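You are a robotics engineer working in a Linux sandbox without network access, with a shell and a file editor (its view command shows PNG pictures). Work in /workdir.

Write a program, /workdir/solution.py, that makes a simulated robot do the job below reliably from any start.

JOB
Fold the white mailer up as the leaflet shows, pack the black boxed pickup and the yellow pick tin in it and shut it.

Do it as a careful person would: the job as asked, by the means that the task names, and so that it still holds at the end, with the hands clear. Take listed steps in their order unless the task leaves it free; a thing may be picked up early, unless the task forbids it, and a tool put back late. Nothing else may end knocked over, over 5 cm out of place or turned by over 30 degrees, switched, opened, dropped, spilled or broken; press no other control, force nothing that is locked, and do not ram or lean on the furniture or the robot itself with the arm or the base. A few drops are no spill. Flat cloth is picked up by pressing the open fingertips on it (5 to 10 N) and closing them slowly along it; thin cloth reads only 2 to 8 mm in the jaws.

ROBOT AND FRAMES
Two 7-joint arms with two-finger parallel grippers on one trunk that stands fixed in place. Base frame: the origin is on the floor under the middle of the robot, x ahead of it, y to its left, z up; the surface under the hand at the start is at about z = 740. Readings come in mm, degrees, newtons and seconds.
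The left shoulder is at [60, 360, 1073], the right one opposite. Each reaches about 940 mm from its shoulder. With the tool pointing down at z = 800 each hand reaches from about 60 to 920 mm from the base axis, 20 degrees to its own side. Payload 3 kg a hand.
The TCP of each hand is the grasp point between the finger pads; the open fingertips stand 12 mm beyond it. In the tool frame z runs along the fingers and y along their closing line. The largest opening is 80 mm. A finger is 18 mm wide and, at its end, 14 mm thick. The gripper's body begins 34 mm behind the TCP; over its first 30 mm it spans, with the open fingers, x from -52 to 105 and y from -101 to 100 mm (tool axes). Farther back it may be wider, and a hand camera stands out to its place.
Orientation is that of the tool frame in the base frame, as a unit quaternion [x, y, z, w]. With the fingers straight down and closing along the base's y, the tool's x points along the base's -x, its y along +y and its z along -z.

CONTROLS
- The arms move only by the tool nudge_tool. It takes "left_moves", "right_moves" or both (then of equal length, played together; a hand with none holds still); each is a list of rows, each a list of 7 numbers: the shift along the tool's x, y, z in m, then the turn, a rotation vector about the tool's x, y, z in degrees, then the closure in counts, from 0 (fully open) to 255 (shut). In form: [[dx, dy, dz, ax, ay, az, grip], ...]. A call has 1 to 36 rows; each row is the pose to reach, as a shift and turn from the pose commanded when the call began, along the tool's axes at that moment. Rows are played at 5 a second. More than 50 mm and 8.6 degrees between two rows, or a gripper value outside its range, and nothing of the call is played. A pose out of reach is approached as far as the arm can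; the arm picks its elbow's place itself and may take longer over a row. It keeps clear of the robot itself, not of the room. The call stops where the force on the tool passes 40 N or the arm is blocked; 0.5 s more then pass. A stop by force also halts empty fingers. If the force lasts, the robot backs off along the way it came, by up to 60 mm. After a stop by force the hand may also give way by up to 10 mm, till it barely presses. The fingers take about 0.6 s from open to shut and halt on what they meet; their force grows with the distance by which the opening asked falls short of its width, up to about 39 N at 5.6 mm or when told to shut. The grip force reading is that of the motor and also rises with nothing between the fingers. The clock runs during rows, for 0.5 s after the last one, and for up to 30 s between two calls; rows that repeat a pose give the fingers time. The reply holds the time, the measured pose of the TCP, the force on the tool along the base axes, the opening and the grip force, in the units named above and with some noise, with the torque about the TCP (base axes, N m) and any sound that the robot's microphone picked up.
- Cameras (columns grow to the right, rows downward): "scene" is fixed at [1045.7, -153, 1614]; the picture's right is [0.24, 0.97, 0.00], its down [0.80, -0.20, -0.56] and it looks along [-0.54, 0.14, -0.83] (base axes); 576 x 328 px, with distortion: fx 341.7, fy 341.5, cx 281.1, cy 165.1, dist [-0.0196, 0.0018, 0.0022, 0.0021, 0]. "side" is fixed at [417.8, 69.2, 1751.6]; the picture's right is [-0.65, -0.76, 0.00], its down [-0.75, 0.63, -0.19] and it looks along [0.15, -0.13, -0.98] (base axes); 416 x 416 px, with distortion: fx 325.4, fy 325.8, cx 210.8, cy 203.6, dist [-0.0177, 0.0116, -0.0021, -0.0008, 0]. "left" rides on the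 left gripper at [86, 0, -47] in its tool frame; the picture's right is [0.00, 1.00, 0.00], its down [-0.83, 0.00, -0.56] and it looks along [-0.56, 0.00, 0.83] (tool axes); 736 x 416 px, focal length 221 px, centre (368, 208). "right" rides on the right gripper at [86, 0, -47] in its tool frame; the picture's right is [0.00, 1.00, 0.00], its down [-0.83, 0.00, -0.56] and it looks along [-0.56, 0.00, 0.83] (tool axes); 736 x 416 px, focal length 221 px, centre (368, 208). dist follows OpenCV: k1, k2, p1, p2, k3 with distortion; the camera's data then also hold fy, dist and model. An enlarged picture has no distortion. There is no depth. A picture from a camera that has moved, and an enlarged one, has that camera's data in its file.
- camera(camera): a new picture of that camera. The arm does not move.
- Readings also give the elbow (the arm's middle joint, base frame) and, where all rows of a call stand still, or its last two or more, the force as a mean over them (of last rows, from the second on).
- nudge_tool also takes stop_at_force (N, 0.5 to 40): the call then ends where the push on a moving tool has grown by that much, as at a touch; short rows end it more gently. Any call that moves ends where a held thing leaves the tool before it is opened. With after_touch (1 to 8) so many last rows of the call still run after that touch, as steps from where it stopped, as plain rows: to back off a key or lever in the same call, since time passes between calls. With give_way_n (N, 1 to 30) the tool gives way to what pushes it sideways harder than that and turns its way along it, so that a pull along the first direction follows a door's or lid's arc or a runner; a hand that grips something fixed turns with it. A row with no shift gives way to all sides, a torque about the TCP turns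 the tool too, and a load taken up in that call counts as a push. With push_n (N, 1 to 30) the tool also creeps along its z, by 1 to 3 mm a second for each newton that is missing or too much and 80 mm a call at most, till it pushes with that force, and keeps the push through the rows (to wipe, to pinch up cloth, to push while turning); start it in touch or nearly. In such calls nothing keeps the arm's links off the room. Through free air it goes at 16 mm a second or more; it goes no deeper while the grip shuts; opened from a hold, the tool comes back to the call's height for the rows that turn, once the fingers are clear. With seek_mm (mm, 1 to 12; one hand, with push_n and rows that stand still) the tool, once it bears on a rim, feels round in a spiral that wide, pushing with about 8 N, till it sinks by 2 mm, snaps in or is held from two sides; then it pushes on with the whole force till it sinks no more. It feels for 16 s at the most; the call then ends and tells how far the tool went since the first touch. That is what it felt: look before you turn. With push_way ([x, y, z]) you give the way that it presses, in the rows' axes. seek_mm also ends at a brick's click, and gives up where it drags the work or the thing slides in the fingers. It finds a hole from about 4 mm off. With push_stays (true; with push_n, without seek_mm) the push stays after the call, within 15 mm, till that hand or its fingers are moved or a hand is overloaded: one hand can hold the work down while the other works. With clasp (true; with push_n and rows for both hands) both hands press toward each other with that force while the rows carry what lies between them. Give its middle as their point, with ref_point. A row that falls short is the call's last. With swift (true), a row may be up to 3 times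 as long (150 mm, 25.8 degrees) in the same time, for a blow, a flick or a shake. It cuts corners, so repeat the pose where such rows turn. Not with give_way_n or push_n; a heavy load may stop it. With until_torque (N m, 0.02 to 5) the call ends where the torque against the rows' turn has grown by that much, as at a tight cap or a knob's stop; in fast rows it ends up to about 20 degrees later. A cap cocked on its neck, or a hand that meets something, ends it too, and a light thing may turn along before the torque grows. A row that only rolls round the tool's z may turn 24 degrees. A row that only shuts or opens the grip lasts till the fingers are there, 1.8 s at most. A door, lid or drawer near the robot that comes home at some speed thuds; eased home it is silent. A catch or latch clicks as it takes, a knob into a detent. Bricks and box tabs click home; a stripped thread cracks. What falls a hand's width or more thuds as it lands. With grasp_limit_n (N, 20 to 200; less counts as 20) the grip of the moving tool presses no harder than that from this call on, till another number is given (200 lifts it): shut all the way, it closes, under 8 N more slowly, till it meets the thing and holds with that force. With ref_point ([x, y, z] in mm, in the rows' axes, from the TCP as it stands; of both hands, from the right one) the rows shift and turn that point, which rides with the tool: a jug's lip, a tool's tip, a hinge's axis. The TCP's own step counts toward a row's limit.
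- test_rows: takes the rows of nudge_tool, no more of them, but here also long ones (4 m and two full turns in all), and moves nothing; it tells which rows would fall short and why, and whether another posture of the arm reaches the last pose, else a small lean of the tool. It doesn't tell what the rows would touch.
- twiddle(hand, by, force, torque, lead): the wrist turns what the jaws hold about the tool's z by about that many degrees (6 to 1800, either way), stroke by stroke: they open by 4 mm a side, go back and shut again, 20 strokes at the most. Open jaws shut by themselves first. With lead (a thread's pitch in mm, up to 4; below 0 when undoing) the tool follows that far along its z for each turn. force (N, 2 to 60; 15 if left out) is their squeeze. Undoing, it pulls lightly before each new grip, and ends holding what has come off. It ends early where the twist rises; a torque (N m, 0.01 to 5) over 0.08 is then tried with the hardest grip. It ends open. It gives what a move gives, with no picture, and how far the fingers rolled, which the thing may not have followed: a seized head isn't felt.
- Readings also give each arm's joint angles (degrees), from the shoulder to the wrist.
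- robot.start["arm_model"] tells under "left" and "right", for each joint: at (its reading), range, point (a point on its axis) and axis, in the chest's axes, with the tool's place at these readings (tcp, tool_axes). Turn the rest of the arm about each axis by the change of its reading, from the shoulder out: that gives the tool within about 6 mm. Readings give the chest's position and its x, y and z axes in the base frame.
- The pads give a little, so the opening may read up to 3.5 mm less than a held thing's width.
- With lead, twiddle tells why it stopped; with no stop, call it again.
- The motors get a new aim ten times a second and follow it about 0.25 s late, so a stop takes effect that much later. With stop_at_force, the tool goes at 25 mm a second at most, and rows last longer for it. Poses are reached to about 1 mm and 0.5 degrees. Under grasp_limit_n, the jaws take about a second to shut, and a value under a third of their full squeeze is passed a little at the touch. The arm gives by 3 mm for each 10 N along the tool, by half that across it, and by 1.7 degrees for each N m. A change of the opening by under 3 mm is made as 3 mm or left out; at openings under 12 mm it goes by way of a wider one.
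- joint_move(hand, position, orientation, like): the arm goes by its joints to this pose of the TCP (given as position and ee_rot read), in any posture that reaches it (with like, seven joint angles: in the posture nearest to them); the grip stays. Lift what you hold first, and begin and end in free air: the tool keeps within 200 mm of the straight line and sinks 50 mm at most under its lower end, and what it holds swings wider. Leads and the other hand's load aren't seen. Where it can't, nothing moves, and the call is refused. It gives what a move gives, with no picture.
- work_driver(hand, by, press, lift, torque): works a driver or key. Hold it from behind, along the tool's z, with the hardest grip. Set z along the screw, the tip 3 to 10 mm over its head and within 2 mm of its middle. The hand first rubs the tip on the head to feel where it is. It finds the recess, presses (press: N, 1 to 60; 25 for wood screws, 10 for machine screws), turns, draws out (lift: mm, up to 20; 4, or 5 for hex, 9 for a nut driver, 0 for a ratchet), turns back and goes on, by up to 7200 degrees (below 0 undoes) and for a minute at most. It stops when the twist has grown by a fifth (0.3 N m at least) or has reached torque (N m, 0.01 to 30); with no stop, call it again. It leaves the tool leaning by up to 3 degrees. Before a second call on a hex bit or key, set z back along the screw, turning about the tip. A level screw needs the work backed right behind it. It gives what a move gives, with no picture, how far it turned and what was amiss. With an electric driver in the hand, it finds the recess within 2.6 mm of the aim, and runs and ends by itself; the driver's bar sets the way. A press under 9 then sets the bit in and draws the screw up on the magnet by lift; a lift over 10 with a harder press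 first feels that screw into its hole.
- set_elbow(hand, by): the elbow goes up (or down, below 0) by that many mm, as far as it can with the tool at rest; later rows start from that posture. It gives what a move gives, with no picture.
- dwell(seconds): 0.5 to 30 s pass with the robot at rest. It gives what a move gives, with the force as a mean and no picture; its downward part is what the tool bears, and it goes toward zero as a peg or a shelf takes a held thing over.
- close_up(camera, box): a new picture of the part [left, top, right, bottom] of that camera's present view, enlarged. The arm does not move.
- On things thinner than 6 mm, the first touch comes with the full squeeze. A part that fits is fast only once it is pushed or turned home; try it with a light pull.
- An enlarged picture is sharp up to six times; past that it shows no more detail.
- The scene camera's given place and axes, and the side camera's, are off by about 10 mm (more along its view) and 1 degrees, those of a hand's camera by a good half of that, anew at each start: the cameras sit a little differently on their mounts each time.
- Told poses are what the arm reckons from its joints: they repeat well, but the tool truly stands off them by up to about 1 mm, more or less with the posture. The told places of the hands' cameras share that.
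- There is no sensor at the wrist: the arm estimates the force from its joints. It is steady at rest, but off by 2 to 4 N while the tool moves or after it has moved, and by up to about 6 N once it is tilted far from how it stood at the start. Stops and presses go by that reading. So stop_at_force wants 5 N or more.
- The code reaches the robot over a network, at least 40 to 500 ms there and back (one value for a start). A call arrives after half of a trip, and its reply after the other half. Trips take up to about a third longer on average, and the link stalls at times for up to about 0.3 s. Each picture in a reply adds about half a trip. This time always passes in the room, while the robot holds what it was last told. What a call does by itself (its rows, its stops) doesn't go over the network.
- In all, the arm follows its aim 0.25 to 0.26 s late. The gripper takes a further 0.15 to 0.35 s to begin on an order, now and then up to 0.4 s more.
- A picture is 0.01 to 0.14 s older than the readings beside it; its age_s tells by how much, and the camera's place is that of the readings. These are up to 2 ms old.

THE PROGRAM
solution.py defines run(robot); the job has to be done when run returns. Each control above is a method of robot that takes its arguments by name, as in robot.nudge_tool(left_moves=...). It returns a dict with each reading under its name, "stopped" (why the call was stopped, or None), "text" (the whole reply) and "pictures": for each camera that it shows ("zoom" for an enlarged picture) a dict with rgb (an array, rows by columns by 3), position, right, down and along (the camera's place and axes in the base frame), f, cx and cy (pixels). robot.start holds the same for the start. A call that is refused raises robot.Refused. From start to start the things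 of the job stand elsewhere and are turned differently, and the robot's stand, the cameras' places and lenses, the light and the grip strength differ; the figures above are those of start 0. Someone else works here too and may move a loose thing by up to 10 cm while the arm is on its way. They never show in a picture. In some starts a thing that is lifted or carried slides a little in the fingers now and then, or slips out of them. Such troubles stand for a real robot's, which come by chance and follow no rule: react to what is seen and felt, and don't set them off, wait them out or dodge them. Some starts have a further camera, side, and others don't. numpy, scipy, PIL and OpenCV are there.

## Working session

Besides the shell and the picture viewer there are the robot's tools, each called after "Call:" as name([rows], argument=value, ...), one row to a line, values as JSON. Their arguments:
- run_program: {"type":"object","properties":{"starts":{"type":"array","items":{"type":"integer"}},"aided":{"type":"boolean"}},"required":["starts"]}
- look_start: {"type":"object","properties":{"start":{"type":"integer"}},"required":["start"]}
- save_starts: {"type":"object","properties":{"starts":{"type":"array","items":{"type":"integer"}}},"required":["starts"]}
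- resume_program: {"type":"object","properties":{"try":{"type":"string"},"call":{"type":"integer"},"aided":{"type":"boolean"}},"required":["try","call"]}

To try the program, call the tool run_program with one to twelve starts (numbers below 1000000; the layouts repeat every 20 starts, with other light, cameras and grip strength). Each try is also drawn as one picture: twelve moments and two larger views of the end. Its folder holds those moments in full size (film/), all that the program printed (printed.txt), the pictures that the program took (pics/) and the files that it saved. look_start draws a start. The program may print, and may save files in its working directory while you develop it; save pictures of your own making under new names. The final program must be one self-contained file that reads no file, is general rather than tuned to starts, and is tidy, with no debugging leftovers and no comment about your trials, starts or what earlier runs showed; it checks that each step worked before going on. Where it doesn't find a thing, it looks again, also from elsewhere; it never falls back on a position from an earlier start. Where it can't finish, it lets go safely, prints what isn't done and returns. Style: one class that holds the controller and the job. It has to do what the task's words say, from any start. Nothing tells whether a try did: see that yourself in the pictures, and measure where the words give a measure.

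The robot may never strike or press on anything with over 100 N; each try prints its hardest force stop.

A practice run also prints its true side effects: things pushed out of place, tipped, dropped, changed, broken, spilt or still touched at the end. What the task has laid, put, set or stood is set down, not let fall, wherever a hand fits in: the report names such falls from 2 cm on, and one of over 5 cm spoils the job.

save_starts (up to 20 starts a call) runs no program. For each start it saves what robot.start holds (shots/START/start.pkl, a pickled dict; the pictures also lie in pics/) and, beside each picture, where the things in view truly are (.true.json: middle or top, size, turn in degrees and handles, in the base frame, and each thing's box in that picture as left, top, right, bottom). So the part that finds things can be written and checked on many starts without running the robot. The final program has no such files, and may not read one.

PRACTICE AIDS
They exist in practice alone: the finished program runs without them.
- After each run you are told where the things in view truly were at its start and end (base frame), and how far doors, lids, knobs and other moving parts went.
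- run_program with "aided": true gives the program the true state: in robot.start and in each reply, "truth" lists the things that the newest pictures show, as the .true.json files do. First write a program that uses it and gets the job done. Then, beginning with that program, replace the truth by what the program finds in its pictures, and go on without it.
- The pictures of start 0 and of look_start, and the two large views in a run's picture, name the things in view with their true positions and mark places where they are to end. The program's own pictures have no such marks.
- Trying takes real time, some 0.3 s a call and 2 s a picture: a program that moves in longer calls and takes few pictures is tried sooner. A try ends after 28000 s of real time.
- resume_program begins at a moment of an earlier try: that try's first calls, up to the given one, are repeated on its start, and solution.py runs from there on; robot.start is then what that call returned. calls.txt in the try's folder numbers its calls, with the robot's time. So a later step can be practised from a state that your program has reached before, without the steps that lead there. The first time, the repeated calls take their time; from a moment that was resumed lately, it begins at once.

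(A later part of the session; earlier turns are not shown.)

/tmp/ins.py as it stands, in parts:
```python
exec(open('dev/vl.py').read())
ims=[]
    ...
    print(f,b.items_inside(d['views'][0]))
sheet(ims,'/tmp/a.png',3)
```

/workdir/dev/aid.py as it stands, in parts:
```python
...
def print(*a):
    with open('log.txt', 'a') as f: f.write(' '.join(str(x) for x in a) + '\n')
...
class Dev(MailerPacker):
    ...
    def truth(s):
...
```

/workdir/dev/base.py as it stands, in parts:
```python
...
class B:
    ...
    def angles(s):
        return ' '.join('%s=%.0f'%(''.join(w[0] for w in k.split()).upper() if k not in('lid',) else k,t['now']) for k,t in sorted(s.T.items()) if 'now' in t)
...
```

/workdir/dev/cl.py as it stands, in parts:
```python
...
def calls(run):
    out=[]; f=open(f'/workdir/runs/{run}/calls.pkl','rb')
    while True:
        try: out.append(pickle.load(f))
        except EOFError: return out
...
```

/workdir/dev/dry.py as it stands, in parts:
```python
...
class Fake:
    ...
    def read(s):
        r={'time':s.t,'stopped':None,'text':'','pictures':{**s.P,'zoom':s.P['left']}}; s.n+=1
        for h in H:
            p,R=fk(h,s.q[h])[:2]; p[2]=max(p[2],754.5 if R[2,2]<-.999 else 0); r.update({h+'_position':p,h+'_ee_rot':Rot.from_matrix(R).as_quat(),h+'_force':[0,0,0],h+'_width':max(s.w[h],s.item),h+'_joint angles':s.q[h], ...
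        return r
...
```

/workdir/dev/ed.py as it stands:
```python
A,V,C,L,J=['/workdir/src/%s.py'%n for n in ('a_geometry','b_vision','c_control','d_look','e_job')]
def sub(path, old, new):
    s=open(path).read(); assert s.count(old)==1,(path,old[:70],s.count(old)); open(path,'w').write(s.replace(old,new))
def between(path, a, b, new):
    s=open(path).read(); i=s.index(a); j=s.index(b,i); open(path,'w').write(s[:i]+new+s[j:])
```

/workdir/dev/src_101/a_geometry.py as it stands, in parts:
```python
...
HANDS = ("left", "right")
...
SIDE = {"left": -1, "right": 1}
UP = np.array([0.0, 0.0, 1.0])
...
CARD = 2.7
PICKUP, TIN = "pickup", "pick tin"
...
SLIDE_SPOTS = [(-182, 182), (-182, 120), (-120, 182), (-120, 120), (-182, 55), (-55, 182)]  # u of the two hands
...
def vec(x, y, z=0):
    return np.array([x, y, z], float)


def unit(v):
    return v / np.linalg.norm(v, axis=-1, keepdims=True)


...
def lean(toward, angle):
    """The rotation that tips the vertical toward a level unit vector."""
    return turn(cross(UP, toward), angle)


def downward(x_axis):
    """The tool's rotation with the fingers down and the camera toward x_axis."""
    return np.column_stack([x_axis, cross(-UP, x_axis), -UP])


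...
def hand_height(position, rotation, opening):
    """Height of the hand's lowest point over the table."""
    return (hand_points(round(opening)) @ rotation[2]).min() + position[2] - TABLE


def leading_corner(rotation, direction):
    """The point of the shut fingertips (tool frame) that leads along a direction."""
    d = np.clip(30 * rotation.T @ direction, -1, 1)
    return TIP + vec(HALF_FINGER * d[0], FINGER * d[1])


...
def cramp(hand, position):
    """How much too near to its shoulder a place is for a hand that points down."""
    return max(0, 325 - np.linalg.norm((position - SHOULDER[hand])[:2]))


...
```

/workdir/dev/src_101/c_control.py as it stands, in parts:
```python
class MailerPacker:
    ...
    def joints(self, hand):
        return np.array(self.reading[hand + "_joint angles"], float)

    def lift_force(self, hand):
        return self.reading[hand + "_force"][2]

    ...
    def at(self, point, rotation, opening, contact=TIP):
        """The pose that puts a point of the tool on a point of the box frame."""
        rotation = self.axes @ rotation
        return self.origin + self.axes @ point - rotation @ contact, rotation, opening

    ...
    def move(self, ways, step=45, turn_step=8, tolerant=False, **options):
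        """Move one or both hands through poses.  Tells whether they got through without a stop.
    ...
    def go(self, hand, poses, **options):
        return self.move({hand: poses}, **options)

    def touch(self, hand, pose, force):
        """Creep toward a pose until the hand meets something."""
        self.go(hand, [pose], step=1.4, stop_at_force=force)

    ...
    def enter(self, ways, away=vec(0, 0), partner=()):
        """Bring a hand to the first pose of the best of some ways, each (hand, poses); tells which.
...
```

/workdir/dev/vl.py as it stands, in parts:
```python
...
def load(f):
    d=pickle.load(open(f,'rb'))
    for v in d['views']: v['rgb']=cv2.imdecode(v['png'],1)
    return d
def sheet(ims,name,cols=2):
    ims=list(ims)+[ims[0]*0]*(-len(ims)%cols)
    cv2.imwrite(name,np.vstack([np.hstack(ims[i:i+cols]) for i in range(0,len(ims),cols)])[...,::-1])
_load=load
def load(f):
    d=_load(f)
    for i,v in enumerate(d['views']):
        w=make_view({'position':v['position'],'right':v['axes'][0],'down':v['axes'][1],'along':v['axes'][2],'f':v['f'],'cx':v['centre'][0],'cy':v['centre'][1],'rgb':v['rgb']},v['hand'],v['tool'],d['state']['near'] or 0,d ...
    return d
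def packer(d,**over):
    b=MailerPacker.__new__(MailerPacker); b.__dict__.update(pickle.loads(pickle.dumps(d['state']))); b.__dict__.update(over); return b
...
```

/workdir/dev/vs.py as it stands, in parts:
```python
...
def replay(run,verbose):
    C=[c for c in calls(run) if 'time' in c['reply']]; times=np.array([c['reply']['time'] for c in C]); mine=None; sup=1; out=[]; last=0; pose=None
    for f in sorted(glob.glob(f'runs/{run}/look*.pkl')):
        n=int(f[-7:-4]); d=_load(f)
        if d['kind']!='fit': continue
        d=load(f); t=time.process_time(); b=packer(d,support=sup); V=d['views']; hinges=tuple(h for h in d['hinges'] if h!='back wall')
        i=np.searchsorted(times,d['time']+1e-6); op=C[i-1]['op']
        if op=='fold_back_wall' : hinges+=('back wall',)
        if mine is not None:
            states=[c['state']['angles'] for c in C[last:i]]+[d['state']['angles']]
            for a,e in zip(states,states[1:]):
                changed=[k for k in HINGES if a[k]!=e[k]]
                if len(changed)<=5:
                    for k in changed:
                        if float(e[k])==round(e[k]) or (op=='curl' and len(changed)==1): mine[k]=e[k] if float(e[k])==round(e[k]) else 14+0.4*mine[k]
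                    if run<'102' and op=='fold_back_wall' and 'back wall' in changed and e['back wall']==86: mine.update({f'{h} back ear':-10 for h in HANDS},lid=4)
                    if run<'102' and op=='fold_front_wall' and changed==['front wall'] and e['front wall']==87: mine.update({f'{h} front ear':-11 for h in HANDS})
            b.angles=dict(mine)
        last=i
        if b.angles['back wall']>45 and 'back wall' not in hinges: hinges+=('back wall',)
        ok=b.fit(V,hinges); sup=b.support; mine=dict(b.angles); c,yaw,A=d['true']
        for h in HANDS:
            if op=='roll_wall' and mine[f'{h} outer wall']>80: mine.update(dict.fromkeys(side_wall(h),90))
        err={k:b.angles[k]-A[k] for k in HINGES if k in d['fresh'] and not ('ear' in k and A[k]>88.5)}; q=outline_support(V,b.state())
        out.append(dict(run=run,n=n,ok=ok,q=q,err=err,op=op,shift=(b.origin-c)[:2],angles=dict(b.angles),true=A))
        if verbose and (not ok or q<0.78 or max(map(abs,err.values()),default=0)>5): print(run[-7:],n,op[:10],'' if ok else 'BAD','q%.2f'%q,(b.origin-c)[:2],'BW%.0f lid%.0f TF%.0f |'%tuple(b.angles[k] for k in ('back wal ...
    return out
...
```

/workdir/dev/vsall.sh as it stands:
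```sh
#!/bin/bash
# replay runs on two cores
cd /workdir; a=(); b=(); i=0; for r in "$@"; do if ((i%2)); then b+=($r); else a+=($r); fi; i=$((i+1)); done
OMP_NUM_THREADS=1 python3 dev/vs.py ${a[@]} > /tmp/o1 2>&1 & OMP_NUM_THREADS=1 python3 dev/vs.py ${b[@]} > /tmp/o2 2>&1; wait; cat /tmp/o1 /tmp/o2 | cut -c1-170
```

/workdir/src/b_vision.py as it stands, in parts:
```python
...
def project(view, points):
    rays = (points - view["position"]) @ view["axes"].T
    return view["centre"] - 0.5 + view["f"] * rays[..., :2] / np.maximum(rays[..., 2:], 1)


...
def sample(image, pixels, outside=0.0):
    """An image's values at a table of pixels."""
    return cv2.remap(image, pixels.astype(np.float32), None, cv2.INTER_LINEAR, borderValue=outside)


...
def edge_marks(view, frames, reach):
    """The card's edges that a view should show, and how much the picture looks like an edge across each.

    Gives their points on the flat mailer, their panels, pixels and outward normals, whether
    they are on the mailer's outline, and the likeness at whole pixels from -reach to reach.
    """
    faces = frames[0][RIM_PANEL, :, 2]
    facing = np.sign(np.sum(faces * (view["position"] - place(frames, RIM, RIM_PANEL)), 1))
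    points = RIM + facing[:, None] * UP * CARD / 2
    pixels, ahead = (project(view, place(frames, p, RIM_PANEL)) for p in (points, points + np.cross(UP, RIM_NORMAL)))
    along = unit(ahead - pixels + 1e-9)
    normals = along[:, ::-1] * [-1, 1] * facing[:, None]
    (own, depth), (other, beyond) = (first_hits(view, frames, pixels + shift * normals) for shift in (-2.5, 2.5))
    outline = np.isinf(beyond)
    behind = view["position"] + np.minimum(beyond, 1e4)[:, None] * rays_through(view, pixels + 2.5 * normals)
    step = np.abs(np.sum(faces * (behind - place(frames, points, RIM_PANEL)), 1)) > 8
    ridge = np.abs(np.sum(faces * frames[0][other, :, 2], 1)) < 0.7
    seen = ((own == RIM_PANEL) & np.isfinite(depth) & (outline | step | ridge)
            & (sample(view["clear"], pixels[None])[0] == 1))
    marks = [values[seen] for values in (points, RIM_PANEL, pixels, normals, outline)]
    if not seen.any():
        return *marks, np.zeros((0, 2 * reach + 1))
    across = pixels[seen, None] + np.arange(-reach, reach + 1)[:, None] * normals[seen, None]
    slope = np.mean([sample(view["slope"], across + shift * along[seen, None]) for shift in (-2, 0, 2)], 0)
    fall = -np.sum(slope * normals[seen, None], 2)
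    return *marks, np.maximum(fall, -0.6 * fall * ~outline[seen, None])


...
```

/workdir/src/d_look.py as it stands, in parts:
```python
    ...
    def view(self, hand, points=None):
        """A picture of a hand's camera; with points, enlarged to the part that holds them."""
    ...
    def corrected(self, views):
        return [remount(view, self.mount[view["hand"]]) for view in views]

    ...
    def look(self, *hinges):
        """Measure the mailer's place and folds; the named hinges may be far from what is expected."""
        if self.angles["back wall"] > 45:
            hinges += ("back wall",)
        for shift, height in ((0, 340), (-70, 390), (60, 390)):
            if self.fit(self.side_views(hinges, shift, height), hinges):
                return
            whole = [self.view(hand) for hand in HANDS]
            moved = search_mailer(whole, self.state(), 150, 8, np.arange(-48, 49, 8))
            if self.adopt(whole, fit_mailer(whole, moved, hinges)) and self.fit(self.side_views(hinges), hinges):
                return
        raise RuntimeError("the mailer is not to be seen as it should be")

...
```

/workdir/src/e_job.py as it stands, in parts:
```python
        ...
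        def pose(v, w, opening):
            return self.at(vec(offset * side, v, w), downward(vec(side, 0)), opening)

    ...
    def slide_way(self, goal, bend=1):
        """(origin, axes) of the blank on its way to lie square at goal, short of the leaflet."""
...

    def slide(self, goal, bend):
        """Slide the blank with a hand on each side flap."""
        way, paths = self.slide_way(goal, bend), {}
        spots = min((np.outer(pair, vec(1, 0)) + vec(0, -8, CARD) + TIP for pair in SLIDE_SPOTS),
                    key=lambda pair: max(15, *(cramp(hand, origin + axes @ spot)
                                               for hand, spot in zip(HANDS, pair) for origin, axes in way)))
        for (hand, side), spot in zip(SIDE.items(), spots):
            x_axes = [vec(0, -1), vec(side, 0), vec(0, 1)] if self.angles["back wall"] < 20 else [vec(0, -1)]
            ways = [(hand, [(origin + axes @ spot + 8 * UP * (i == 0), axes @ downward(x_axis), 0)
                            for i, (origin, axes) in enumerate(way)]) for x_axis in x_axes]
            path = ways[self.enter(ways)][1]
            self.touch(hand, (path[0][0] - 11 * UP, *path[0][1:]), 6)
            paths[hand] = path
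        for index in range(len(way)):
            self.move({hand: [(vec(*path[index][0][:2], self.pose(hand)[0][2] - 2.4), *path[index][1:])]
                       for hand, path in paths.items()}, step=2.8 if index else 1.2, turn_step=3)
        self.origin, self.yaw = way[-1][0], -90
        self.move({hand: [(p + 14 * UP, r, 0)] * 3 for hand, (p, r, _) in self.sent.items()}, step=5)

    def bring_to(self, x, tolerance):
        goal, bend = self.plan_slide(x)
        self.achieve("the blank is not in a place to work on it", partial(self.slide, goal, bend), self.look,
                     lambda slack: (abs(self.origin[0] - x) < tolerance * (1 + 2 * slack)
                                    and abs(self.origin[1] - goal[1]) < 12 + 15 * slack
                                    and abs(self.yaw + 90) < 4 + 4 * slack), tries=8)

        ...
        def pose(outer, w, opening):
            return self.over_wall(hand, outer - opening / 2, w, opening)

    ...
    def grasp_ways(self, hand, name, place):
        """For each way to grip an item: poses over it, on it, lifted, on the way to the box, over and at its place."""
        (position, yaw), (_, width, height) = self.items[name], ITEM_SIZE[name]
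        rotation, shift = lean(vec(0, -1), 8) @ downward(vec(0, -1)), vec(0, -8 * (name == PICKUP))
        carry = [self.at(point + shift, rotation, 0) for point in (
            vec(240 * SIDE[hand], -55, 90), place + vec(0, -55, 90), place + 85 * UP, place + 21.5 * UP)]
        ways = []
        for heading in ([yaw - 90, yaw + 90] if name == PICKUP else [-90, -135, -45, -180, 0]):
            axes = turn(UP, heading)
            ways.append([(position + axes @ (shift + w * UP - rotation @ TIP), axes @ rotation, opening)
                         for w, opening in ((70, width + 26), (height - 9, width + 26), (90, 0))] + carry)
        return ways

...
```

```bash
cd /workdir && cat dev/res.py; cat dev/mk.sh; python3 - <<'E'
import sys; sys.path.insert(0,'dev')
from cl import *
for run,lo,hi in (('101_start38',17,66),('101_start38',261,296),('101_start24',156,210)):
    C=calls(run)
    for c in C:
        r=c['reply']
        if lo<=c['n']<=hi and 'left_moves' in c['kw'] and 'right_moves' in c['kw']:
            print(run[-2:],c['n'],len(c['kw']['left_moves']),*[f"{h[0]} {np.array(r[h+'_position'])} F{np.array(r[h+'_force'])}" for h in ('left','right')],(r['stopped'] or '')[11:17])
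    print(np.round(r['right_joint angles']))
E
```

```text
"python3 dev/res.py run call < body : builds solution.py that restores the state at that call and runs body(b)"
import sys,pickle,base64,subprocess,textwrap
sys.path.insert(0,'/workdir/dev'); from cl import calls
c=[c for c in calls(sys.argv[1]) if c['n']==int(sys.argv[2])][0]
open('/tmp/extra.py','w').write(f'''
import base64
def run(robot):
    b = Dev(robot); b.__dict__.update(pickle.loads(base64.b64decode({base64.b64encode(pickle.dumps(c['state']))!r}))); b.calls = {c['n']}
    try:
{textwrap.indent(sys.stdin.read(),' '*8)}
    except RuntimeError as e: print('ERROR', e)
    print('END %.0f' % b.reading['time'])
''')
subprocess.run(['sh','/workdir/dev/mk.sh','see','/tmp/extra.py'])
#!/bin/bash
# mk.sh final | see   [extra file]
cd /workdir; cat src/a_geometry.py src/b_vision.py src/c_control.py src/d_look.py src/e_job.py > solution.py
[ "$1" != final ] && cat dev/aid.py >> solution.py
[ -n "$2" ] && cat $2 >> solution.py
python3 -m py_compile solution.py
38 24 3 l [358.9 111.  755.5] F[-0.7  1.6  7. ] r [ 306.7 -120.9  755.3] F[-0.2 -3.6  5.7] 
38 25 6 l [348.4 118.5 755.3] F[ 2.7 -1.7  6.2] r [ 305.1 -114.2  755.3] F[ 1.3 -5.1 12.2] 
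38 26 6 l [347.  119.5 755.8] F[0.3 0.8 1. ] r [ 304.3 -113.3  755.5] F[ 0.9 -3.4 11.4] row 2 
38 44 3 l [348.4 118.8 755.3] F[-1.8  2.   8.2] r [ 304.5 -114.4  755.3] F[ 2.4 -3.5  5.1] 
38 45 5 l [347.6 119.2 755.4] F[-0.4  0.6  1.6] r [ 303.5 -113.3  755.4] F[ 0.5 -0.9 -1.5] row 3 
38 63 3 l [347.7 118.8 755.7] F[-2.5  3.   8.2] r [ 304.2 -114.   755.3] F[ 1.1 -1.1  7.1] 
38 64 5 l [340.1 125.2 755.6] F[ 2.2 -0.8  9.2] r [ 301.3 -108.7  755.4] F[ 0.7 -4.9 11.3] 
38 65 5 l [337.9 126.3 755.8] F[-1.2  1.7  1.5] r [ 299.9 -107.6  755.5] F[-1.  -0.8  0.5] row 3 Traceback (most recent call last):
  File "<stdin>", line 9, in <module>
KeyError: 'right_joint angles'
```

```bash
cd /workdir && python3 dev/res.py 101_start38 17 <<'E'
b.op='slide'
axes=b.axes; P={}
for hand,u in (('left',-182),('right',55)):
    b.enter([(hand,[b.at(vec(u,-8,CARD+8),downward(vec(0,-1)),0)])]); P[hand]=b.sent[hand]
print('joints',b.joints('left'),b.joints('right'))
def trial(depth,step,d):
    for h in HANDS:
        p,r,_=b.sent[h]; b.touch(h,(vec(*p[:2],P[h][0][2]-11),P[h][1],0),6)
    z={h:b.pose(h)[0][2] for h in HANDS}; p0={h:b.pose(h)[0] for h in HANDS}; c0=b.truth()[0]
    b.move({h:[(vec(*p0[h][:2],z[h]-depth),P[h][1],0)] for h in HANDS},step=1.2)
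    F0=[b.lift_force(h) for h in HANDS]
    ok=b.move({h:[(vec(*p0[h][:2],z[h]-depth)+d,P[h][1],0)] for h in HANDS},step=step,tolerant=True)
    F1=[b.lift_force(h) for h in HANDS]; moved=(b.pose('right')[0]-p0['right'])[:2]
    b.move({h:[(vec(*b.pose(h)[0][:2],P[h][0][2]),P[h][1],0)]*2 for h in HANDS},step=5,tolerant=True)
    print('depth',depth,'step',step,'d',d[:2],'ok' if ok else 'FAIL','F',np.array(F0),np.array(F1),'hand',moved,'card',(b.truth()[0]-c0)[:2])
for depth,step in ((2.4,2.8),(2.4,1.2),(1.2,2.8),(1.2,1.2),(2.4,0.6)):
    for d in (vec(-12,20),vec(12,-20),vec(22,0),vec(-22,0)):
        trial(depth,step,d)
E
```

```text
(no output)
```

Call:
resume_program(try="101_start38", call=17, aided=true)

```text
start 38: the program ran to its end; ended at 61 s after 16 calls; force stops 2, the hardest at 40 N; side effects: none; picture: runs/102_start38/film.png
truly, at the start (base frame, mm): white mailer middle [327.0, -69.0, 741.0], turned -102.0 degrees; black boxed pickup middle [364.0, 270.0, 749.0], turned -23.0 degrees; white mailer inside top [331.0, -70.0, 743.0], turned -102.0 degrees; yellow pick tin middle [400.0, -388.0, 748.0], turned -109.0 degrees; white mailer right lid wing middle [468.0, -201.0, 741.0], turned to 0.0 degrees (shut 90.0, open 0.0); white mailer right back ear middle [384.0, -193.0, 741.0], turned to 0.0 degrees (shut 90.0, open 0.0); white mailer left lid wing middle [510.0, -8.0, 741.0], turned to 0.0 degrees (shut 90.0, open 0.0); white mailer lid middle [489.0, -105.0, 741.0], turned to -0.0 degrees (shut 90.0, open 0.0); white mailer tuck flap middle [565.0, -121.0, 741.0], turned to -0.0 degrees (shut 90.0, open 0.0); white mailer left back ear middle [431.0, 19.0, 741.0], turned to 0.0 degrees (shut 90.0, open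 0.0); mailer leaflet middle [739.0, -80.0, 873.0], turned -84.0 degrees; white mailer left inner wall middle [366.0, 109.0, 741.0], turned to 0.0 degrees (shut 90.0, open 0.0); white mailer back wall middle [409.0, -87.0, 741.0], turned to -0.0 degrees (shut 90.0, open 0.0); white mailer right wall top middle [295.0, -217.0, 741.0], turned to 0.0 degrees (shut 90.0, open 0.0); white mailer right inner wall middle [288.0, -248.0, 741.0], turned to 0.0 degrees (shut 90.0, open 0.0); white mailer right outer wall middle [302.0, -185.0, 741.0], turned to -0.0 degrees (shut 90.0, open 0.0)
truly, at the end (base frame, mm): white mailer middle [319.0, -54.0, 741.0], turned -102.0 degrees; black boxed pickup middle [364.0, 270.0, 749.0], turned -23.0 degrees; white mailer inside top [323.0, -55.0, 743.0], turned -102.0 degrees; yellow pick tin middle [400.0, -388.0, 748.0], turned -109.0 degrees; white mailer left inner wall middle [357.0, 125.0, 742.0], turned to 0.1 degrees (shut 90.0, open 0.0); white mailer left wall top middle [351.0, 94.0, 742.0], turned to -0.1 degrees (shut 90.0, open 0.0); white mailer left outer wall middle [344.0, 61.0, 742.0], turned to 0.0 degrees (shut 90.0, open 0.0); white mailer right outer wall middle [295.0, -169.0, 742.0], turned to 0.0 degrees (shut 90.0, open 0.0); white mailer front wall middle [238.0, -37.0, 742.0], turned to 0.0 degrees (shut 90.0, open 0.0); white mailer right front ear middle [216.0, -143.0, 742.0], turned to 0.0 degrees (shut 90.0, open 0.0); white mailer right wall top middle [288.0, -202.0, 742.0], turned to 0.0 degrees (shut 90.0, open 0.0); white mailer left front ear middle [262.0, 69.0, 742.0], turned to 0.0 degrees (shut 90.0, open 0.0); white mailer right back ear middle [377.0, -177.0, 742.0], turned to 0.0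 degrees (shut 90.0, open 0.0); white mailer back wall middle [401.0, -71.0, 742.0], turned to 0.0 degrees (shut 90.0, open 0.0); white mailer left back ear middle [422.0, 35.0, 742.0], turned to 0.0 degrees (shut 90.0, open 0.0); white mailer right inner wall middle [281.0, -233.0, 742.0], turned to 0.0 degrees (shut 90.0, open 0.0)
truly, parts that move: white mailer right lid wing turns from 90 (shut) to 0 (open) degrees: 0 at the start, 0 to 0 on the way, 0 at the end; white mailer right back ear turns from 90 (shut) to 0 (open) degrees: 0 at the start, 0 to 0 on the way, 0 at the end; white mailer left lid wing turns from 90 (shut) to 0 (open) degrees: 0 at the start, 0 to 0 on the way, 0 at the end; white mailer lid turns from 90 (shut) to 0 (open) degrees: -0 at the start, -0 to -0 on the way, -0 at the end; white mailer tuck flap turns from 90 (shut) to 0 (open) degrees: -0 at the start, -0 to -0 on the way, -0 at the end; white mailer left back ear turns from 90 (shut) to 0 (open) degrees: 0 at the start, 0 to 0 on the way, 0 at the end; white mailer left inner wall turns from 90 (shut) to 0 (open) degrees: 0 at the start, 0 to 0.1 on the way, 0.1 at the end; white mailer back wall turns from 90 (shut) to 0 (open) degrees: -0 at the start, -0 to -0 on the way, 0 at the end
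```

```bash
cd /workdir && cat runs/102_start38/log.txt | cut -c1-200
```

```text
joints [ -3.1  25.   30.9 150.2 -57.9  14.8  69.7] [105.   27.6 -43.7 154.9  77.5  19.2   0.6]
depth 2.4 step 2.8 d [-12.  20.] ok F [7.4 6.5] [6.6 7.8] hand [-11.8  19. ] card [-7.7 14.7]
  STOP 30 row 3 (left hand):  40 N (th
depth 2.4 step 2.8 d [ 12. -20.] FAIL F [9.1 6.2] [ 1.3 -2. ] hand [ 0.6 -1.4] card [ 0.9 -1. ]
  STOP 33 row 6 (right hand):  40 N (t
ERROR stopped in row 6 (right hand): the force on the tool passed its limit at 40 N (the readings are from after the stop); the commanded pose is now the measured one
END 61
```

```bash
cd /workdir && cat > /tmp/body.py <<'E'
b.op='slide'
axes=b.axes; P={}
for hand,u in (('left',-182),('right',55)):
    b.enter([(hand,[b.at(vec(u,-8,CARD+14),downward(vec(0,-1)),0)])]); P[hand]=b.sent[hand]
print('joints',b.joints('left'),b.joints('right'))
def trial(depth,step,tilt,d):
    R={h:lean(unit(d),tilt)@P[h][1] for h in HANDS}
    b.move({h:[(vec(*b.pose(h)[0][:2],P[h][0][2]),R[h],0)]*2 for h in HANDS},step=5,turn_step=4)
    for h in HANDS:
        p,r,_=b.sent[h]; gap=hand_height(p,r,0)-CARD; b.go(h,[(p-(gap-5)*UP,r,0)]*2,step=3); b.go(h,[(p-(gap+3)*UP,r,0)],step=1.4,stop_at_force=6,tolerant=True)
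    z={h:b.pose(h)[0][2] for h in HANDS}; p0={h:b.pose(h)[0] for h in HANDS}; c0=b.truth()[0]
    b.move({h:[(vec(*p0[h][:2],z[h]-depth),R[h],0)] for h in HANDS},step=1.2,tolerant=True)
    F0=[b.lift_force(h) for h in HANDS]
    ok=b.move({h:[(vec(*p0[h][:2],z[h]-depth)+d,R[h],0)] for h in HANDS},step=step,tolerant=True)
    F1=[b.lift_force(h) for h in HANDS]; moved=(b.pose('right')[0]-p0['right'])[:2]
    b.move({h:[(vec(*b.pose(h)[0][:2],P[h][0][2]),R[h],0)]*2 for h in HANDS},step=5,tolerant=True)
    print('depth',depth,'step',step,'tilt',tilt,'d',d[:2],'ok' if ok else 'FAIL','F',np.array(F0),np.array(F1),'hand',moved,'card',(b.truth()[0]-c0)[:2])
for depth,step,tilt in ((2.4,2.8,15),(2.4,1.2,0),(2.4,1.2,15),(3.2,2.8,15)):
    for d in (vec(-12,20),vec(12,-20),vec(22,0),vec(-22,0)):
        trial(depth,step,tilt,d)
E
python3 dev/res.py 101_start38 17 < /tmp/body.py
```

```text
(no output)
```

Call:
resume_program(try="101_start38", call=17, aided=true)

```text
start 38: the program ran to its end; ended at 276 s after 132 calls; force stops 1, the hardest at 40 N; side effects: none; picture: runs/103_start38/film.png
truly, at the start (base frame, mm): white mailer middle [327.0, -69.0, 741.0], turned -102.0 degrees; black boxed pickup middle [364.0, 270.0, 749.0], turned -23.0 degrees; white mailer inside top [331.0, -70.0, 743.0], turned -102.0 degrees; yellow pick tin middle [400.0, -388.0, 748.0], turned -109.0 degrees; white mailer right lid wing middle [468.0, -201.0, 741.0], turned to 0.0 degrees (shut 90.0, open 0.0); white mailer right back ear middle [384.0, -193.0, 741.0], turned to 0.0 degrees (shut 90.0, open 0.0); white mailer left lid wing middle [510.0, -8.0, 741.0], turned to 0.0 degrees (shut 90.0, open 0.0); white mailer lid middle [489.0, -105.0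, 741.0], turned to -0.0 degrees (shut 90.0, open 0.0); white mailer tuck flap middle [565.0, -121.0, 741.0], turned to -0.0 degrees (shut 90.0, open 0.0); white mailer left back ear middle [431.0, 19.0, 741.0], turned to 0.0 degrees (shut 90.0, open 0.0); mailer leaflet middle [739.0, -80.0, 873.0], turned -84.0 degrees; white mailer left inner wall middle [366.0, 109.0, 741.0], turned to 0.0 degrees (shut 90.0, open 0.0); white mailer back wall middle [409.0, -87.0, 741.0], turned to -0.0 degrees (shut 90.0, open 0.0); white mailer right wall top middle [295.0, -217.0, 741.0], turned to 0.0 degrees (shut 90.0, open 0.0); white mailer right inner wall middle [288.0, -248.0, 741.0], turned to 0.0 degrees (shut 90.0, open 0.0); white mailer right outer wall middle [302.0, -185.0, 741.0], turned to -0.0 degrees (shut 90.0, open 0.0)
truly, at the end (base frame, mm): white mailer middle [316.0, -70.0, 742.0], turned -101.0 degrees; black boxed pickup middle [364.0, 270.0, 749.0], turned -23.0 degrees; white mailer inside top [320.0, -71.0, 743.0], turned -101.0 degrees; yellow pick tin middle [400.0, -388.0, 748.0], turned -109.0 degrees; white mailer left inner wall middle [349.0, 110.0, 742.0], turned to 0.1 degrees (shut 90.0, open 0.0); white mailer left wall top middle [343.0, 78.0, 742.0], turned to -0.1 degrees (shut 90.0, open 0.0); white mailer right outer wall middle [294.0, -186.0, 742.0], turned to 0.0 degrees (shut 90.0, open 0.0); white mailer left outer wall middle [337.0, 46.0, 742.0], turned to 0.0 degrees (shut 90.0, open 0.0); white mailer right front ear middle [215.0, -162.0, 742.0], turned to 0.0 degrees (shut 90.0, open 0.0); white mailer front wall middle [234.0, -55.0, 742.0], turned to 0.0 degrees (shut 90.0, open 0.0); white mailer right wall top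 middle [288.0, -218.0, 742.0], turned to -0.0 degrees (shut 90.0, open 0.0); white mailer left front ear middle [255.0, 52.0, 742.0], turned to 0.0 degrees (shut 90.0, open 0.0); white mailer right back ear middle [377.0, -192.0, 742.0], turned to 0.0 degrees (shut 90.0, open 0.0); white mailer back wall middle [398.0, -85.0, 742.0], turned to -0.0 degrees (shut 90.0, open 0.0); white mailer left back ear middle [416.0, 22.0, 742.0], turned to 0.0 degrees (shut 90.0, open 0.0); white mailer right inner wall middle [282.0, -250.0, 742.0], turned to -0.0 degrees (shut 90.0, open 0.0)
truly, parts that move: white mailer right lid wing turns from 90 (shut) to 0 (open) degrees: 0 at the start, 0 to 0 on the way, 0 at the end; white mailer right back ear turns from 90 (shut) to 0 (open) degrees: 0 at the start, 0 to 0 on the way, 0 at the end; white mailer left lid wing turns from 90 (shut) to 0 (open) degrees: 0 at the start, 0 to 0 on the way, 0 at the end; white mailer lid turns from 90 (shut) to 0 (open) degrees: -0 at the start, -0 to -0 on the way, -0 at the end; white mailer tuck flap turns from 90 (shut) to 0 (open) degrees: -0 at the start, -0 to -0 on the way, -0 at the end; white mailer left back ear turns from 90 (shut) to 0 (open) degrees: 0 at the start, 0 to 0 on the way, 0 at the end; white mailer left inner wall turns from 90 (shut) to 0 (open) degrees: 0 at the start, 0 to 0.1 on the way, 0.1 at the end; white mailer back wall turns from 90 (shut) to 0 (open) degrees: -0 at the start, -0 to -0 on the way, -0 at the end
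```

```bash
cd /workdir && cat runs/103_start38/log.txt | cut -c1-200
```

```text
joints [ -4.3  23.9  32.5 150.9 -56.1  15.2  68.5] [108.6  27.4 -47.5 155.5  76.2  20.5   2. ]
depth 2.4 step 2.8 tilt 15 d [-12.  20.] ok F [5.3 5. ] [5.8 3.1] hand [-10.7  18.6] card [-8.7 16.1]
depth 2.4 step 2.8 tilt 15 d [ 12. -20.] ok F [7.3 5. ] [7.6 7.2] hand [ 11.8 -19.2] card [ 10.1 -16.7]
depth 2.4 step 2.8 tilt 15 d [22.  0.] ok F [7.9 7.2] [8.8 9. ] hand [21.2  0.4] card [17.3  0.5]
depth 2.4 step 2.8 tilt 15 d [-22.   0.] ok F [5.8 5. ] [5.9 5.9] hand [-21.5   0.6] card [-17.7  -0.2]
depth 2.4 step 1.2 tilt 0 d [-12.  20.] ok F [7.1 5.8] [6.4 7.6] hand [-11.2  18.9] card [-7.6 14.4]
depth 2.4 step 1.2 tilt 0 d [ 12. -20.] ok F [9.  7.8] [9.2 6.1] hand [ 11.7 -19.3] card [  8.6 -13.5]
  STOP 76 row 3 (right hand):  40 N (t
depth 2.4 step 1.2 tilt 0 d [22.  0.] FAIL F [9. 6.] [ 2.4 -1.5] hand [ 0.4 -0.3] card [0.7 1.2]
depth 2.4 step 1.2 tilt 0 d [-22.   0.] ok F [8.6 6.2] [5.9 6.1] hand [-20.6  -0.9] card [-15.   -0.3]
depth 2.4 step 1.2 tilt 15 d [-12.  20.] ok F [5.4 6.6] [5.4 7.4] hand [-11.3  19.7] card [-9.3 15.6]
depth 2.4 step 1.2 tilt 15 d [ 12. -20.] ok F [6.6 6.9] [4.7 5.1] hand [ 11.1 -18.8] card [ 10.2 -15.4]
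depth 2.4 step 1.2 tilt 15 d [22.  0.] ok F [7.8 4.3] [7.6 6.3] hand [22.   0.2] card [17.  -0.7]
depth 2.4 step 1.2 tilt 15 d [-22.   0.] ok F [6.2 6.1] [6.9 4.8] hand [-20.9   0.5] card [-16.7  -0.2]
depth 3.2 step 2.8 tilt 15 d [-12.  20.] ok F [7.3 8.4] [5.8 7.7] hand [-10.9  19.5] card [-9.2 15.6]
depth 3.2 step 2.8 tilt 15 d [ 12. -20.] ok F [7.4 7.5] [9.7 5.9] hand [ 11.5 -19.2] card [  9.9 -16.1]
depth 3.2 step 2.8 tilt 15 d [22.  0.] ok F [11.5 11.6] [10.9  9.3] hand [21.1  0.1] card [17.4 -0.7]
depth 3.2 step 2.8 tilt 15 d [-22.   0.] ok F [12.2 10.1] [11.1  7.7] hand [-21.    0.2] card [-16.8  -0.3]
END 276
```

```bash
cd /workdir && python3 - <<'E'
import sys; sys.path.insert(0,'dev')
from cl import *
C=calls('101_start38')
for c in C:
    r=c['reply']
    if 576<=c['n']<=586 or 601<=c['n']<=612:
        print(c['n'],c['control'],len(c['kw'].get('right_moves',[])),np.array(r.get('right_position',0)),np.array(r.get('right_joint angles',0)).round(),r.get('right_width'),np.array(r.get('right_elbow',0)).round(),(r['stopped'] or '')[:150] if 'stopped' in r else '')
print(C[581]['reply']['text'][:900])
E
```

```text
576 joint_move 0 [ 560.7 -343.9  860.6] [-75.  51.  77. 134. -77.  57.  98.] 21.8 [ 204. -589. 1256.] 
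577 nudge_tool 8 [ 400.9 -385.4  821.6] [-72.   6.  56. 164. -60.  10.  89.] 75.2 [ 151. -415. 1382.] 
578 camera 0 0 0 None 0 
579 nudge_tool 11 [ 400.8 -386.4  758.4] [-59.  26.  40. 154. -98.  19. 118.] 75.2 [ 205. -502. 1329.] 
580 nudge_tool 8 [ 400.7 -386.4  758.4] [-59.  26.  40. 154. -98.  19. 118.] 47.4 [ 205. -502. 1329.] 
581 nudge_tool 1 [ 400.7 -386.3  758.4] [-59.  26.  40. 154. -98.  19. 118.] 47.4 [ 205. -502. 1329.] 
582 nudge_tool 4 [ 400.7 -384.5  808.8] [-74.  14.  57. 161. -76.  16. 101.] 47.4 [ 159. -457. 1369.] stopped in row 4 (right hand): the arm was blocked (arm near the robot's body); the commanded pose is now the measured one
583 nudge_tool 20 [ 401.  -385.1  759.8] [-66.  28.  46. 154. -98.  23. 117.] 47.4 [ 197. -519. 1323.] 
584 nudge_tool 5 [ 401.  -385.6  758.9] [-66.  29.  45. 154. -98.  23. 117.] 55.4 [ 197. -520. 1323.] 
585 nudge_tool 8 [ 400.8 -385.9  788.7] [-69.  20.  50. 158. -87.  18. 109.] 55.4 [ 176. -484. 1352.] 
586 nudge_tool 9 [ 561.9 -343.9  861.1] [-62.  28.  62. 136. -56.  36.  88.] 55.4 [ 209. -489. 1333.] 
601 camera 0 0 0 None 0 
602 joint_move 0 [ 560.9 -344.3  860.6] [-75.  51.  77. 134. -77.  57.  98.] 55.4 [ 204. -589. 1256.] 
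603 nudge_tool 8 [ 401.7 -383.4  821.9] [-102.   46.   82.  161.  -90.   47.  103.] 75.5 [  89. -607. 1285.] 
604 camera 0 0 0 None 0 
605 nudge_tool 11 [ 401.  -384.1  758.6] [ -90.   50.   64.  156. -104.   47.  111.] 75.5 [ 137. -626. 1247.] 
606 nudge_tool 8 [ 401.  -384.1  758.5] [ -90.   50.   64.  156. -104.   47.  111.] 47.4 [ 137. -626. 1247.] 
607 nudge_tool 1 [ 401.  -384.1  758.5] [ -90.   50.   64.  156. -104.   47.  111.] 47.4 [ 137. -626. 1247.] 
608 nudge_tool 4 [ 400.1 -383.4  841.8] [-55.  -6.  53. 170.  -7.   8.  50.] 47.4 [ 125. -338. 1392.] 
609 nudge_tool 6 [ 368.4 -279.7  841.5] [-25.  -8.  50. 174.  26.   5.   4.] 47.4 [  96. -308. 1393.] 
610 nudge_tool 12 [435.9 -68.2 836.1] [-94. -19. 138. 145.  24.  17.  27.] 47.4 [ 126. -203. 1352.] 
611 nudge_tool 16 [436.6 -67.8 773.3] [-107.  -29.  154.  141.   37.   10.   18.] 47.4 [ 158. -164. 1315.] 
612 nudge_tool 5 [436.4 -67.8 773.3] [-107.  -29.  154.  141.   37.   10.   18.] 55.4 [ 158. -164. 1315.] 
time: 1555.9
left_position: [308.6, 217.1, 1063.2]
left_ee_rot: [0.0, 1.0, -0.002, 0.001]
left_force: [0.3, 1.0, 1.0]
left_ft_torque: [-0.16, 0.11, -0.14]
left_width: 29.8
left_grip_force: 0.0
left_joint angles: [92.9, -78.8, -48.7, 157.4, -47.6, 93.8, 76.2]
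left_elbow: [137.1, 655.9, 1188.0]
right_position: [400.7, -384.5, 808.8]
right_ee_rot: [0.382, 0.922, -0.026, 0.066]
right_force: [0.6, 1.1, -1.5]
right_ft_torque: [0.01, 0.2, 0.18]
right_width: 47.4
right_grip_force: 17.5
right_joint angles: [-74.2, 14.0, 56.6, 160.9, -76.5, 15.5, 100.8]
right_elbow: [159.0, -457.1, 1368.9]
right joints allow a turn about the tool's z of: [20.0, -310.0]
chest position: [-0.3, 0.8, 1073.0]
chest axes: [[1.0, 0.0001, 0.0], [-0.0001, 1.0, -0.0007], [0.0, 0.0007, 1.0]]
stops so far: 10, the hardest at 64 N
stopped in row 4 (right hand): the arm was blocked (arm near the robot's body); the commanded pos
```

```bash
cd /workdir && PYTHONPATH=dev python3 - <<'E'
from ed import *
between(J,'    def slide(self, goal, bend):','    def bring_to(','''    def slide(self, goal, bend):
        """Slide the blank with a hand on each side flap.  The fingertips trail, as upright ones would jam."""
        way, flat, paths = self.slide_way(goal, bend), self.angles["back wall"] < 20, {}
        pairs = [pair for pair in SLIDE_SPOTS if flat or min(np.abs(pair)) > 100]
        spots = min((np.outer(pair, vec(1, 0)) + vec(0, -8 if flat else -30, CARD) for pair in pairs),
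                    key=lambda pair: max(15, *(cramp(hand, origin + axes @ spot)
                                               for hand, spot in zip(HANDS, pair) for origin, axes in way)))
        for (hand, side), spot in zip(SIDE.items(), spots):
            heading = unit(np.subtract(*(origin + axes @ spot for origin, axes in way[::-6])) @ way[3][1] + 1e-6)
            x_axes = [vec(0, -1), vec(side, 0), vec(0, 1)] if flat else [vec(0, -1)]
            rotations = [lean(heading, 15) @ downward(x_axis) for x_axis in x_axes]
            ways = [(hand, [(origin + axes @ (spot + 8 * UP * (i == 0) - r @ leading_corner(r, -UP)), axes @ r, 0)
                            for i, (origin, axes) in enumerate(way)]) for r in rotations]
            path = ways[self.enter(ways)][1]
            self.touch(hand, (path[0][0] - 11 * UP, *path[0][1:]), 6)
            paths[hand] = path
        for index in range(len(way)):
            self.move({hand: [(vec(*path[index][0][:2], self.pose(hand)[0][2] - 2.6), *path[index][1:])]
                       for hand, path in paths.items()}, step=2.8 if index else 1.2, turn_step=3)
        self.origin, self.yaw = way[-1][0], -90
        self.move({hand: [(p + 14 * UP, r, 0)] * 3 for hand, (p, r, _) in self.sent.items()}, step=5)

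''')
sub(J,'''            vec(240 * SIDE[hand], -55, 90), place + vec(0, -55, 90), place + 85 * UP, place + 21.5 * UP)]''','''            vec(265 * SIDE[hand], -20, 90), place + vec(0, -25, 90), place + 85 * UP, place + 21.5 * UP)]''')
sub(J,"((70, width + 26), (height - 9, width + 26), (90, 0))","((65, width + 26), (height - 9, width + 26), (45, 0))")
E
cat /tmp/ins.py; python3 - <<'E'
exec(open('dev/vl.py').read())
ims=[]
for run in ('101_start32','101_start33','101_start34','101_start24','101_start20','101_start38'):
    for f in sorted(glob.glob(f'runs/{run}/look*.pkl')):
        d=_load(f)
        if d['kind']!='inside': continue
        d=load(f); b=packer(d); view,=b.corrected(d['views'])
        floor = np.array([[vec(u, v, 19) for u in range(-70, 71)] for v in range(-47, 48)])
        pixels = project(view, b.origin + floor @ b.axes.T)
        light, yellow = sample(view["light"], pixels), sample(view[TIN], pixels) > 0.5
        tin = cv2.morphologyEx(yellow.astype(np.uint8), cv2.MORPH_OPEN, np.ones((7, 7)))
        inked = light < 0.45 * cv2.dilate(light, np.ones((7, 7)))
        m=inked & ~(cv2.dilate(tin, np.ones((21, 21))) > 0)
        im=sample(view['rgb'],pixels); im=np.clip(im*1.5,0,255).astype(np.uint8); print(run,f[-7:-4],'tin',tin.sum(),'ink',m.sum(), 'dark light',np.median(light[25:70,30:55]).round(2),np.percentile(light,90).round(2))
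        im=cv2.resize(im,None,fx=2,fy=2); cv2.putText(im,run[-2:]+' '+f[-6:-4],(3,14),0,.5,(255,0,0)); ims.append(im)
sheet(ims,'/tmp/a.png',4)
E
```

```text
exec(open('dev/vl.py').read())
ims=[]
for f in sys.argv[1:]:
    d=load(f'runs/{f}.pkl'); b=packer(d); v=b.corrected(d['views'])[0]
    us,vs=np.meshgrid(np.arange(-110,111,.5),np.arange(80,-81,-.5)); P=np.dstack([us,vs,19+0*us])@b.axes.T+b.origin; px=project(v,P)
    a=sample(v['rgb'],px); cv2.rectangle(a,(88,70),(352,250),(0,255,0)); ims+=[a]+[np.dstack([np.clip(sample(v[k],px)*s,0,255).astype(np.uint8)]*3) for k,s in (('light',160),(PICKUP,255))]
    print(f,b.items_inside(d['views'][0]))
sheet(ims,'/tmp/a.png',3)
101_start32 035 tin 1564 ink 0 dark light 1.24 1.19
101_start32 039 tin 1634 ink 249 dark light 0.49 0.9
101_start32 040 tin 609 ink 467 dark light 0.49 0.94
101_start33 028 tin 1663 ink 0 dark light 1.24 1.18
101_start33 032 tin 1712 ink 680 dark light 0.46 0.82
101_start34 031 tin 1652 ink 0 dark light 1.26 1.2
101_start34 035 tin 1683 ink 736 dark light 0.47 0.86
101_start24 031 tin 1592 ink 0 dark light 1.27 1.21
101_start24 035 tin 1685 ink 394 dark light 0.48 0.89
101_start20 034 tin 1699 ink 0 dark light 0.92 1.0
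101_start20 038 tin 1721 ink 483 dark light 0.37 0.7
101_start38 044 tin 1557 ink 224 dark light 1.33 1.32
101_start38 052 tin 1665 ink 762 dark light 0.48 0.96
```

View /tmp/a.png

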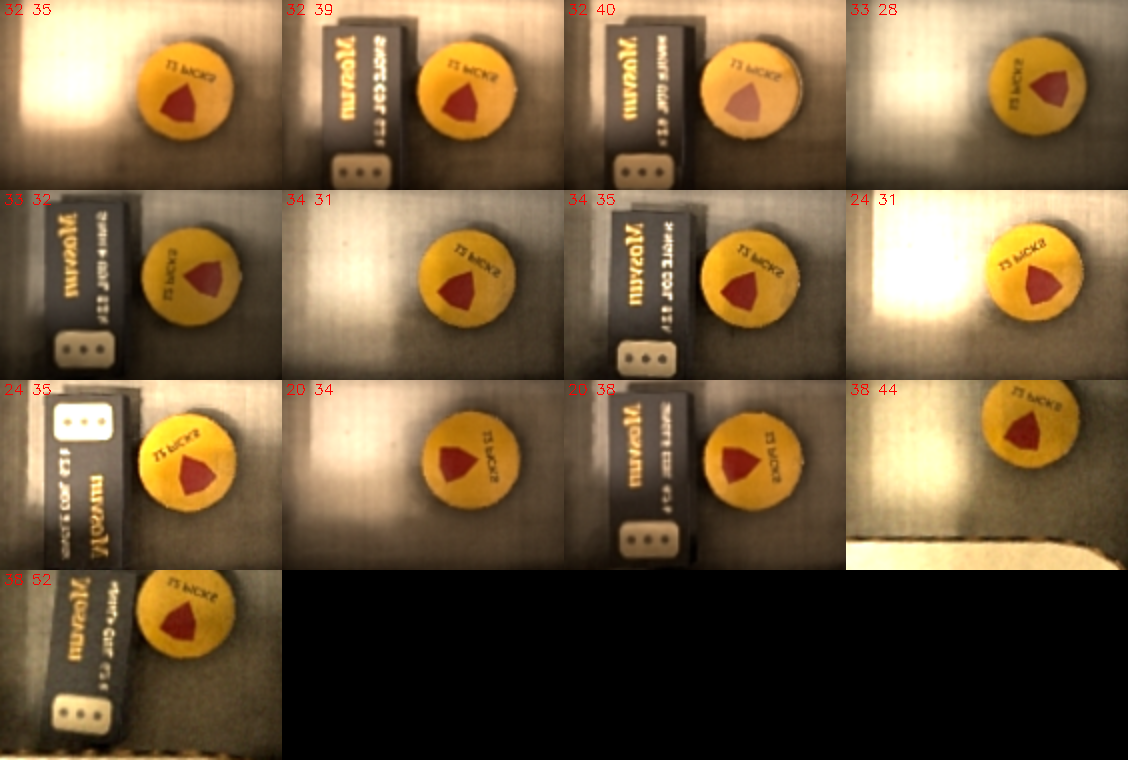

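```bash
cd /workdir && python3 - <<'E'
exec(open('dev/vl.py').read())
for run in ('101_start32','101_start33','101_start34','101_start24','101_start20','101_start38','097_start21'):
    for f in sorted(glob.glob(f'runs/{run}/look*.pkl')):
        d=_load(f)
        if d['kind']!='inside': continue
        d=load(f); b=packer(d); view,=b.corrected(d['views'])
        floor = np.array([[vec(u, v, 19) for u in range(-70, 71)] for v in range(-47, 48)])
        pixels = project(view, b.origin + floor @ b.axes.T)
        light, yellow = sample(view["light"], pixels), sample(view[TIN], pixels) > 0.5
        tin = cv2.morphologyEx(yellow.astype(np.uint8), cv2.MORPH_OPEN, np.ones((7, 7)))
        free=~(cv2.dilate(tin, np.ones((21, 21))) > 0)
        print(run,f[-7:-4],[[int(((light>r*cv2.morphologyEx(light,cv2.MORPH_OPEN,np.ones((k,k))))&free).sum()) for r in (1.2,1.35,1.5)] for k in (9,13)])
E
```

```text
101_start32 035 [[0, 0, 0], [0, 0, 0]]
101_start32 039 [[1072, 801, 618], [1662, 1287, 922]]
101_start32 040 [[1512, 1185, 906], [1697, 1392, 1109]]
101_start33 028 [[0, 0, 0], [0, 0, 0]]
101_start33 032 [[1485, 1030, 804], [1997, 1637, 1166]]
101_start34 031 [[0, 0, 0], [1, 0, 0]]
101_start34 035 [[1257, 983, 839], [1735, 1383, 1051]]
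101_start24 031 [[0, 0, 0], [0, 0, 0]]
101_start24 035 [[1569, 1222, 520], [1882, 1475, 1063]]
101_start20 034 [[0, 0, 0], [0, 0, 0]]
101_start20 038 [[1374, 999, 650], [1781, 1426, 1027]]
101_start38 044 [[64, 31, 22], [167, 90, 56]]
101_start38 052 [[1543, 1238, 989], [2175, 1521, 1184]]
097_start21 036 [[0, 0, 0], [10, 0, 0]]
```

```bash
cd /workdir && PYTHONPATH=dev python3 - <<'E'
from ed import *
sub(L,'''        inked = light < 0.45 * cv2.dilate(light, np.ones((7, 7)))
        return np.sum(inked & ~(cv2.dilate(tin, np.ones((21, 21))) > 0)) > 250''','''        letters = light > 1.35 * cv2.morphologyEx(light, cv2.MORPH_OPEN, np.ones((13, 13)))
        return np.sum(letters & (cv2.dilate(tin, np.ones((21, 21))) == 0)) > 450''')
sub(V,'''    return *marks, np.maximum(fall, -0.6 * fall * ~outline[seen, None])''','''    on_pale = ~outline[seen, None] | (sample(view["card"], across[:, -1:] + 2 * normals[seen, None]) > 0.25)
    return *marks, np.maximum(fall, -0.6 * fall * on_pale)''')
sub(L,'''            hinges += ("back wall",)''','''            hinges += ("back wall", "tuck flap")''')
sub('dev/vs.py',"""if b.angles['back wall']>45 and 'back wall' not in hinges: hinges+=('back wall',)""","""if b.angles['back wall']>45: hinges+=('back wall','tuck flap')""")
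E
time dev/vsall.sh 101_start{30,38,20,24,32,33,34,29}
```

```text
start30 36 roll_wall  q0.83 [ 0.2 -1.7] BW79 lid1 TF24 | LIW=7/12 0.9s
start30 37 roll_wall  q0.83 [-0.5 -1.8] BW79 lid0 TF24 | LIW=4/12 1.0s
start30 38 roll_wall  q0.85 [-0.2 -1.9] BW79 lid0 TF24 | LIW=4/12 1.0s
start30 39 roll_wall  q0.86 [-0.  -1.8] BW79 lid1 TF24 | LIW=4/12 1.0s
101_start30 looks 29 mean q 0.914 bad 0 errs>5: 4
101_start20 looks 25 mean q 0.925 bad 0 errs>5: 0
start32 26 fold_ear  q0.78 [1.7 1.4] BW77 lid0 TF21 |  0.7s
start32 30 roll_wall  q0.77 [1.9 0.9] BW89 lid-0 TF24 |  0.6s
start32 34 pack  q0.76 [1.5 1. ] BW89 lid0 TF22 |  0.5s
101_start32 looks 29 mean q 0.889 bad 0 errs>5: 0
101_start34 looks 26 mean q 0.892 bad 0 errs>5: 0
start38 55 fold_wing  q0.86 [-1.5  0.1] BW87 lid3 TF49 | RIW=97/92 0.6s
101_start38 looks 35 mean q 0.941 bad 0 errs>5: 1
101_start24 looks 25 mean q 0.931 bad 0 errs>5: 0
101_start33 looks 22 mean q 0.940 bad 0 errs>5: 0
start29 10 crease_fro BAD q0.08 [27.1 29.1] BW0 lid0 TF16 |  5.6s
start29 12 crease_fro  q0.98 [-0.6 -0.8] BW7 lid-2 TF15 | BW=7/1 3.0s
start29 13 crease_fro  q0.98 [-1.  -0.9] BW8 lid-3 TF17 | BW=8/-0 0.3s
start29 17 fold_back_  q0.85 [-1.1 -0.9] BW70 lid17 TF16 | lid=17/10 RLW=6/-0 0.6s
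101_start29 looks 12 mean q 0.887 bad 1 errs>5: 4
real	1m7.819s
user	2m5.755s
sys	0m0.508s
```

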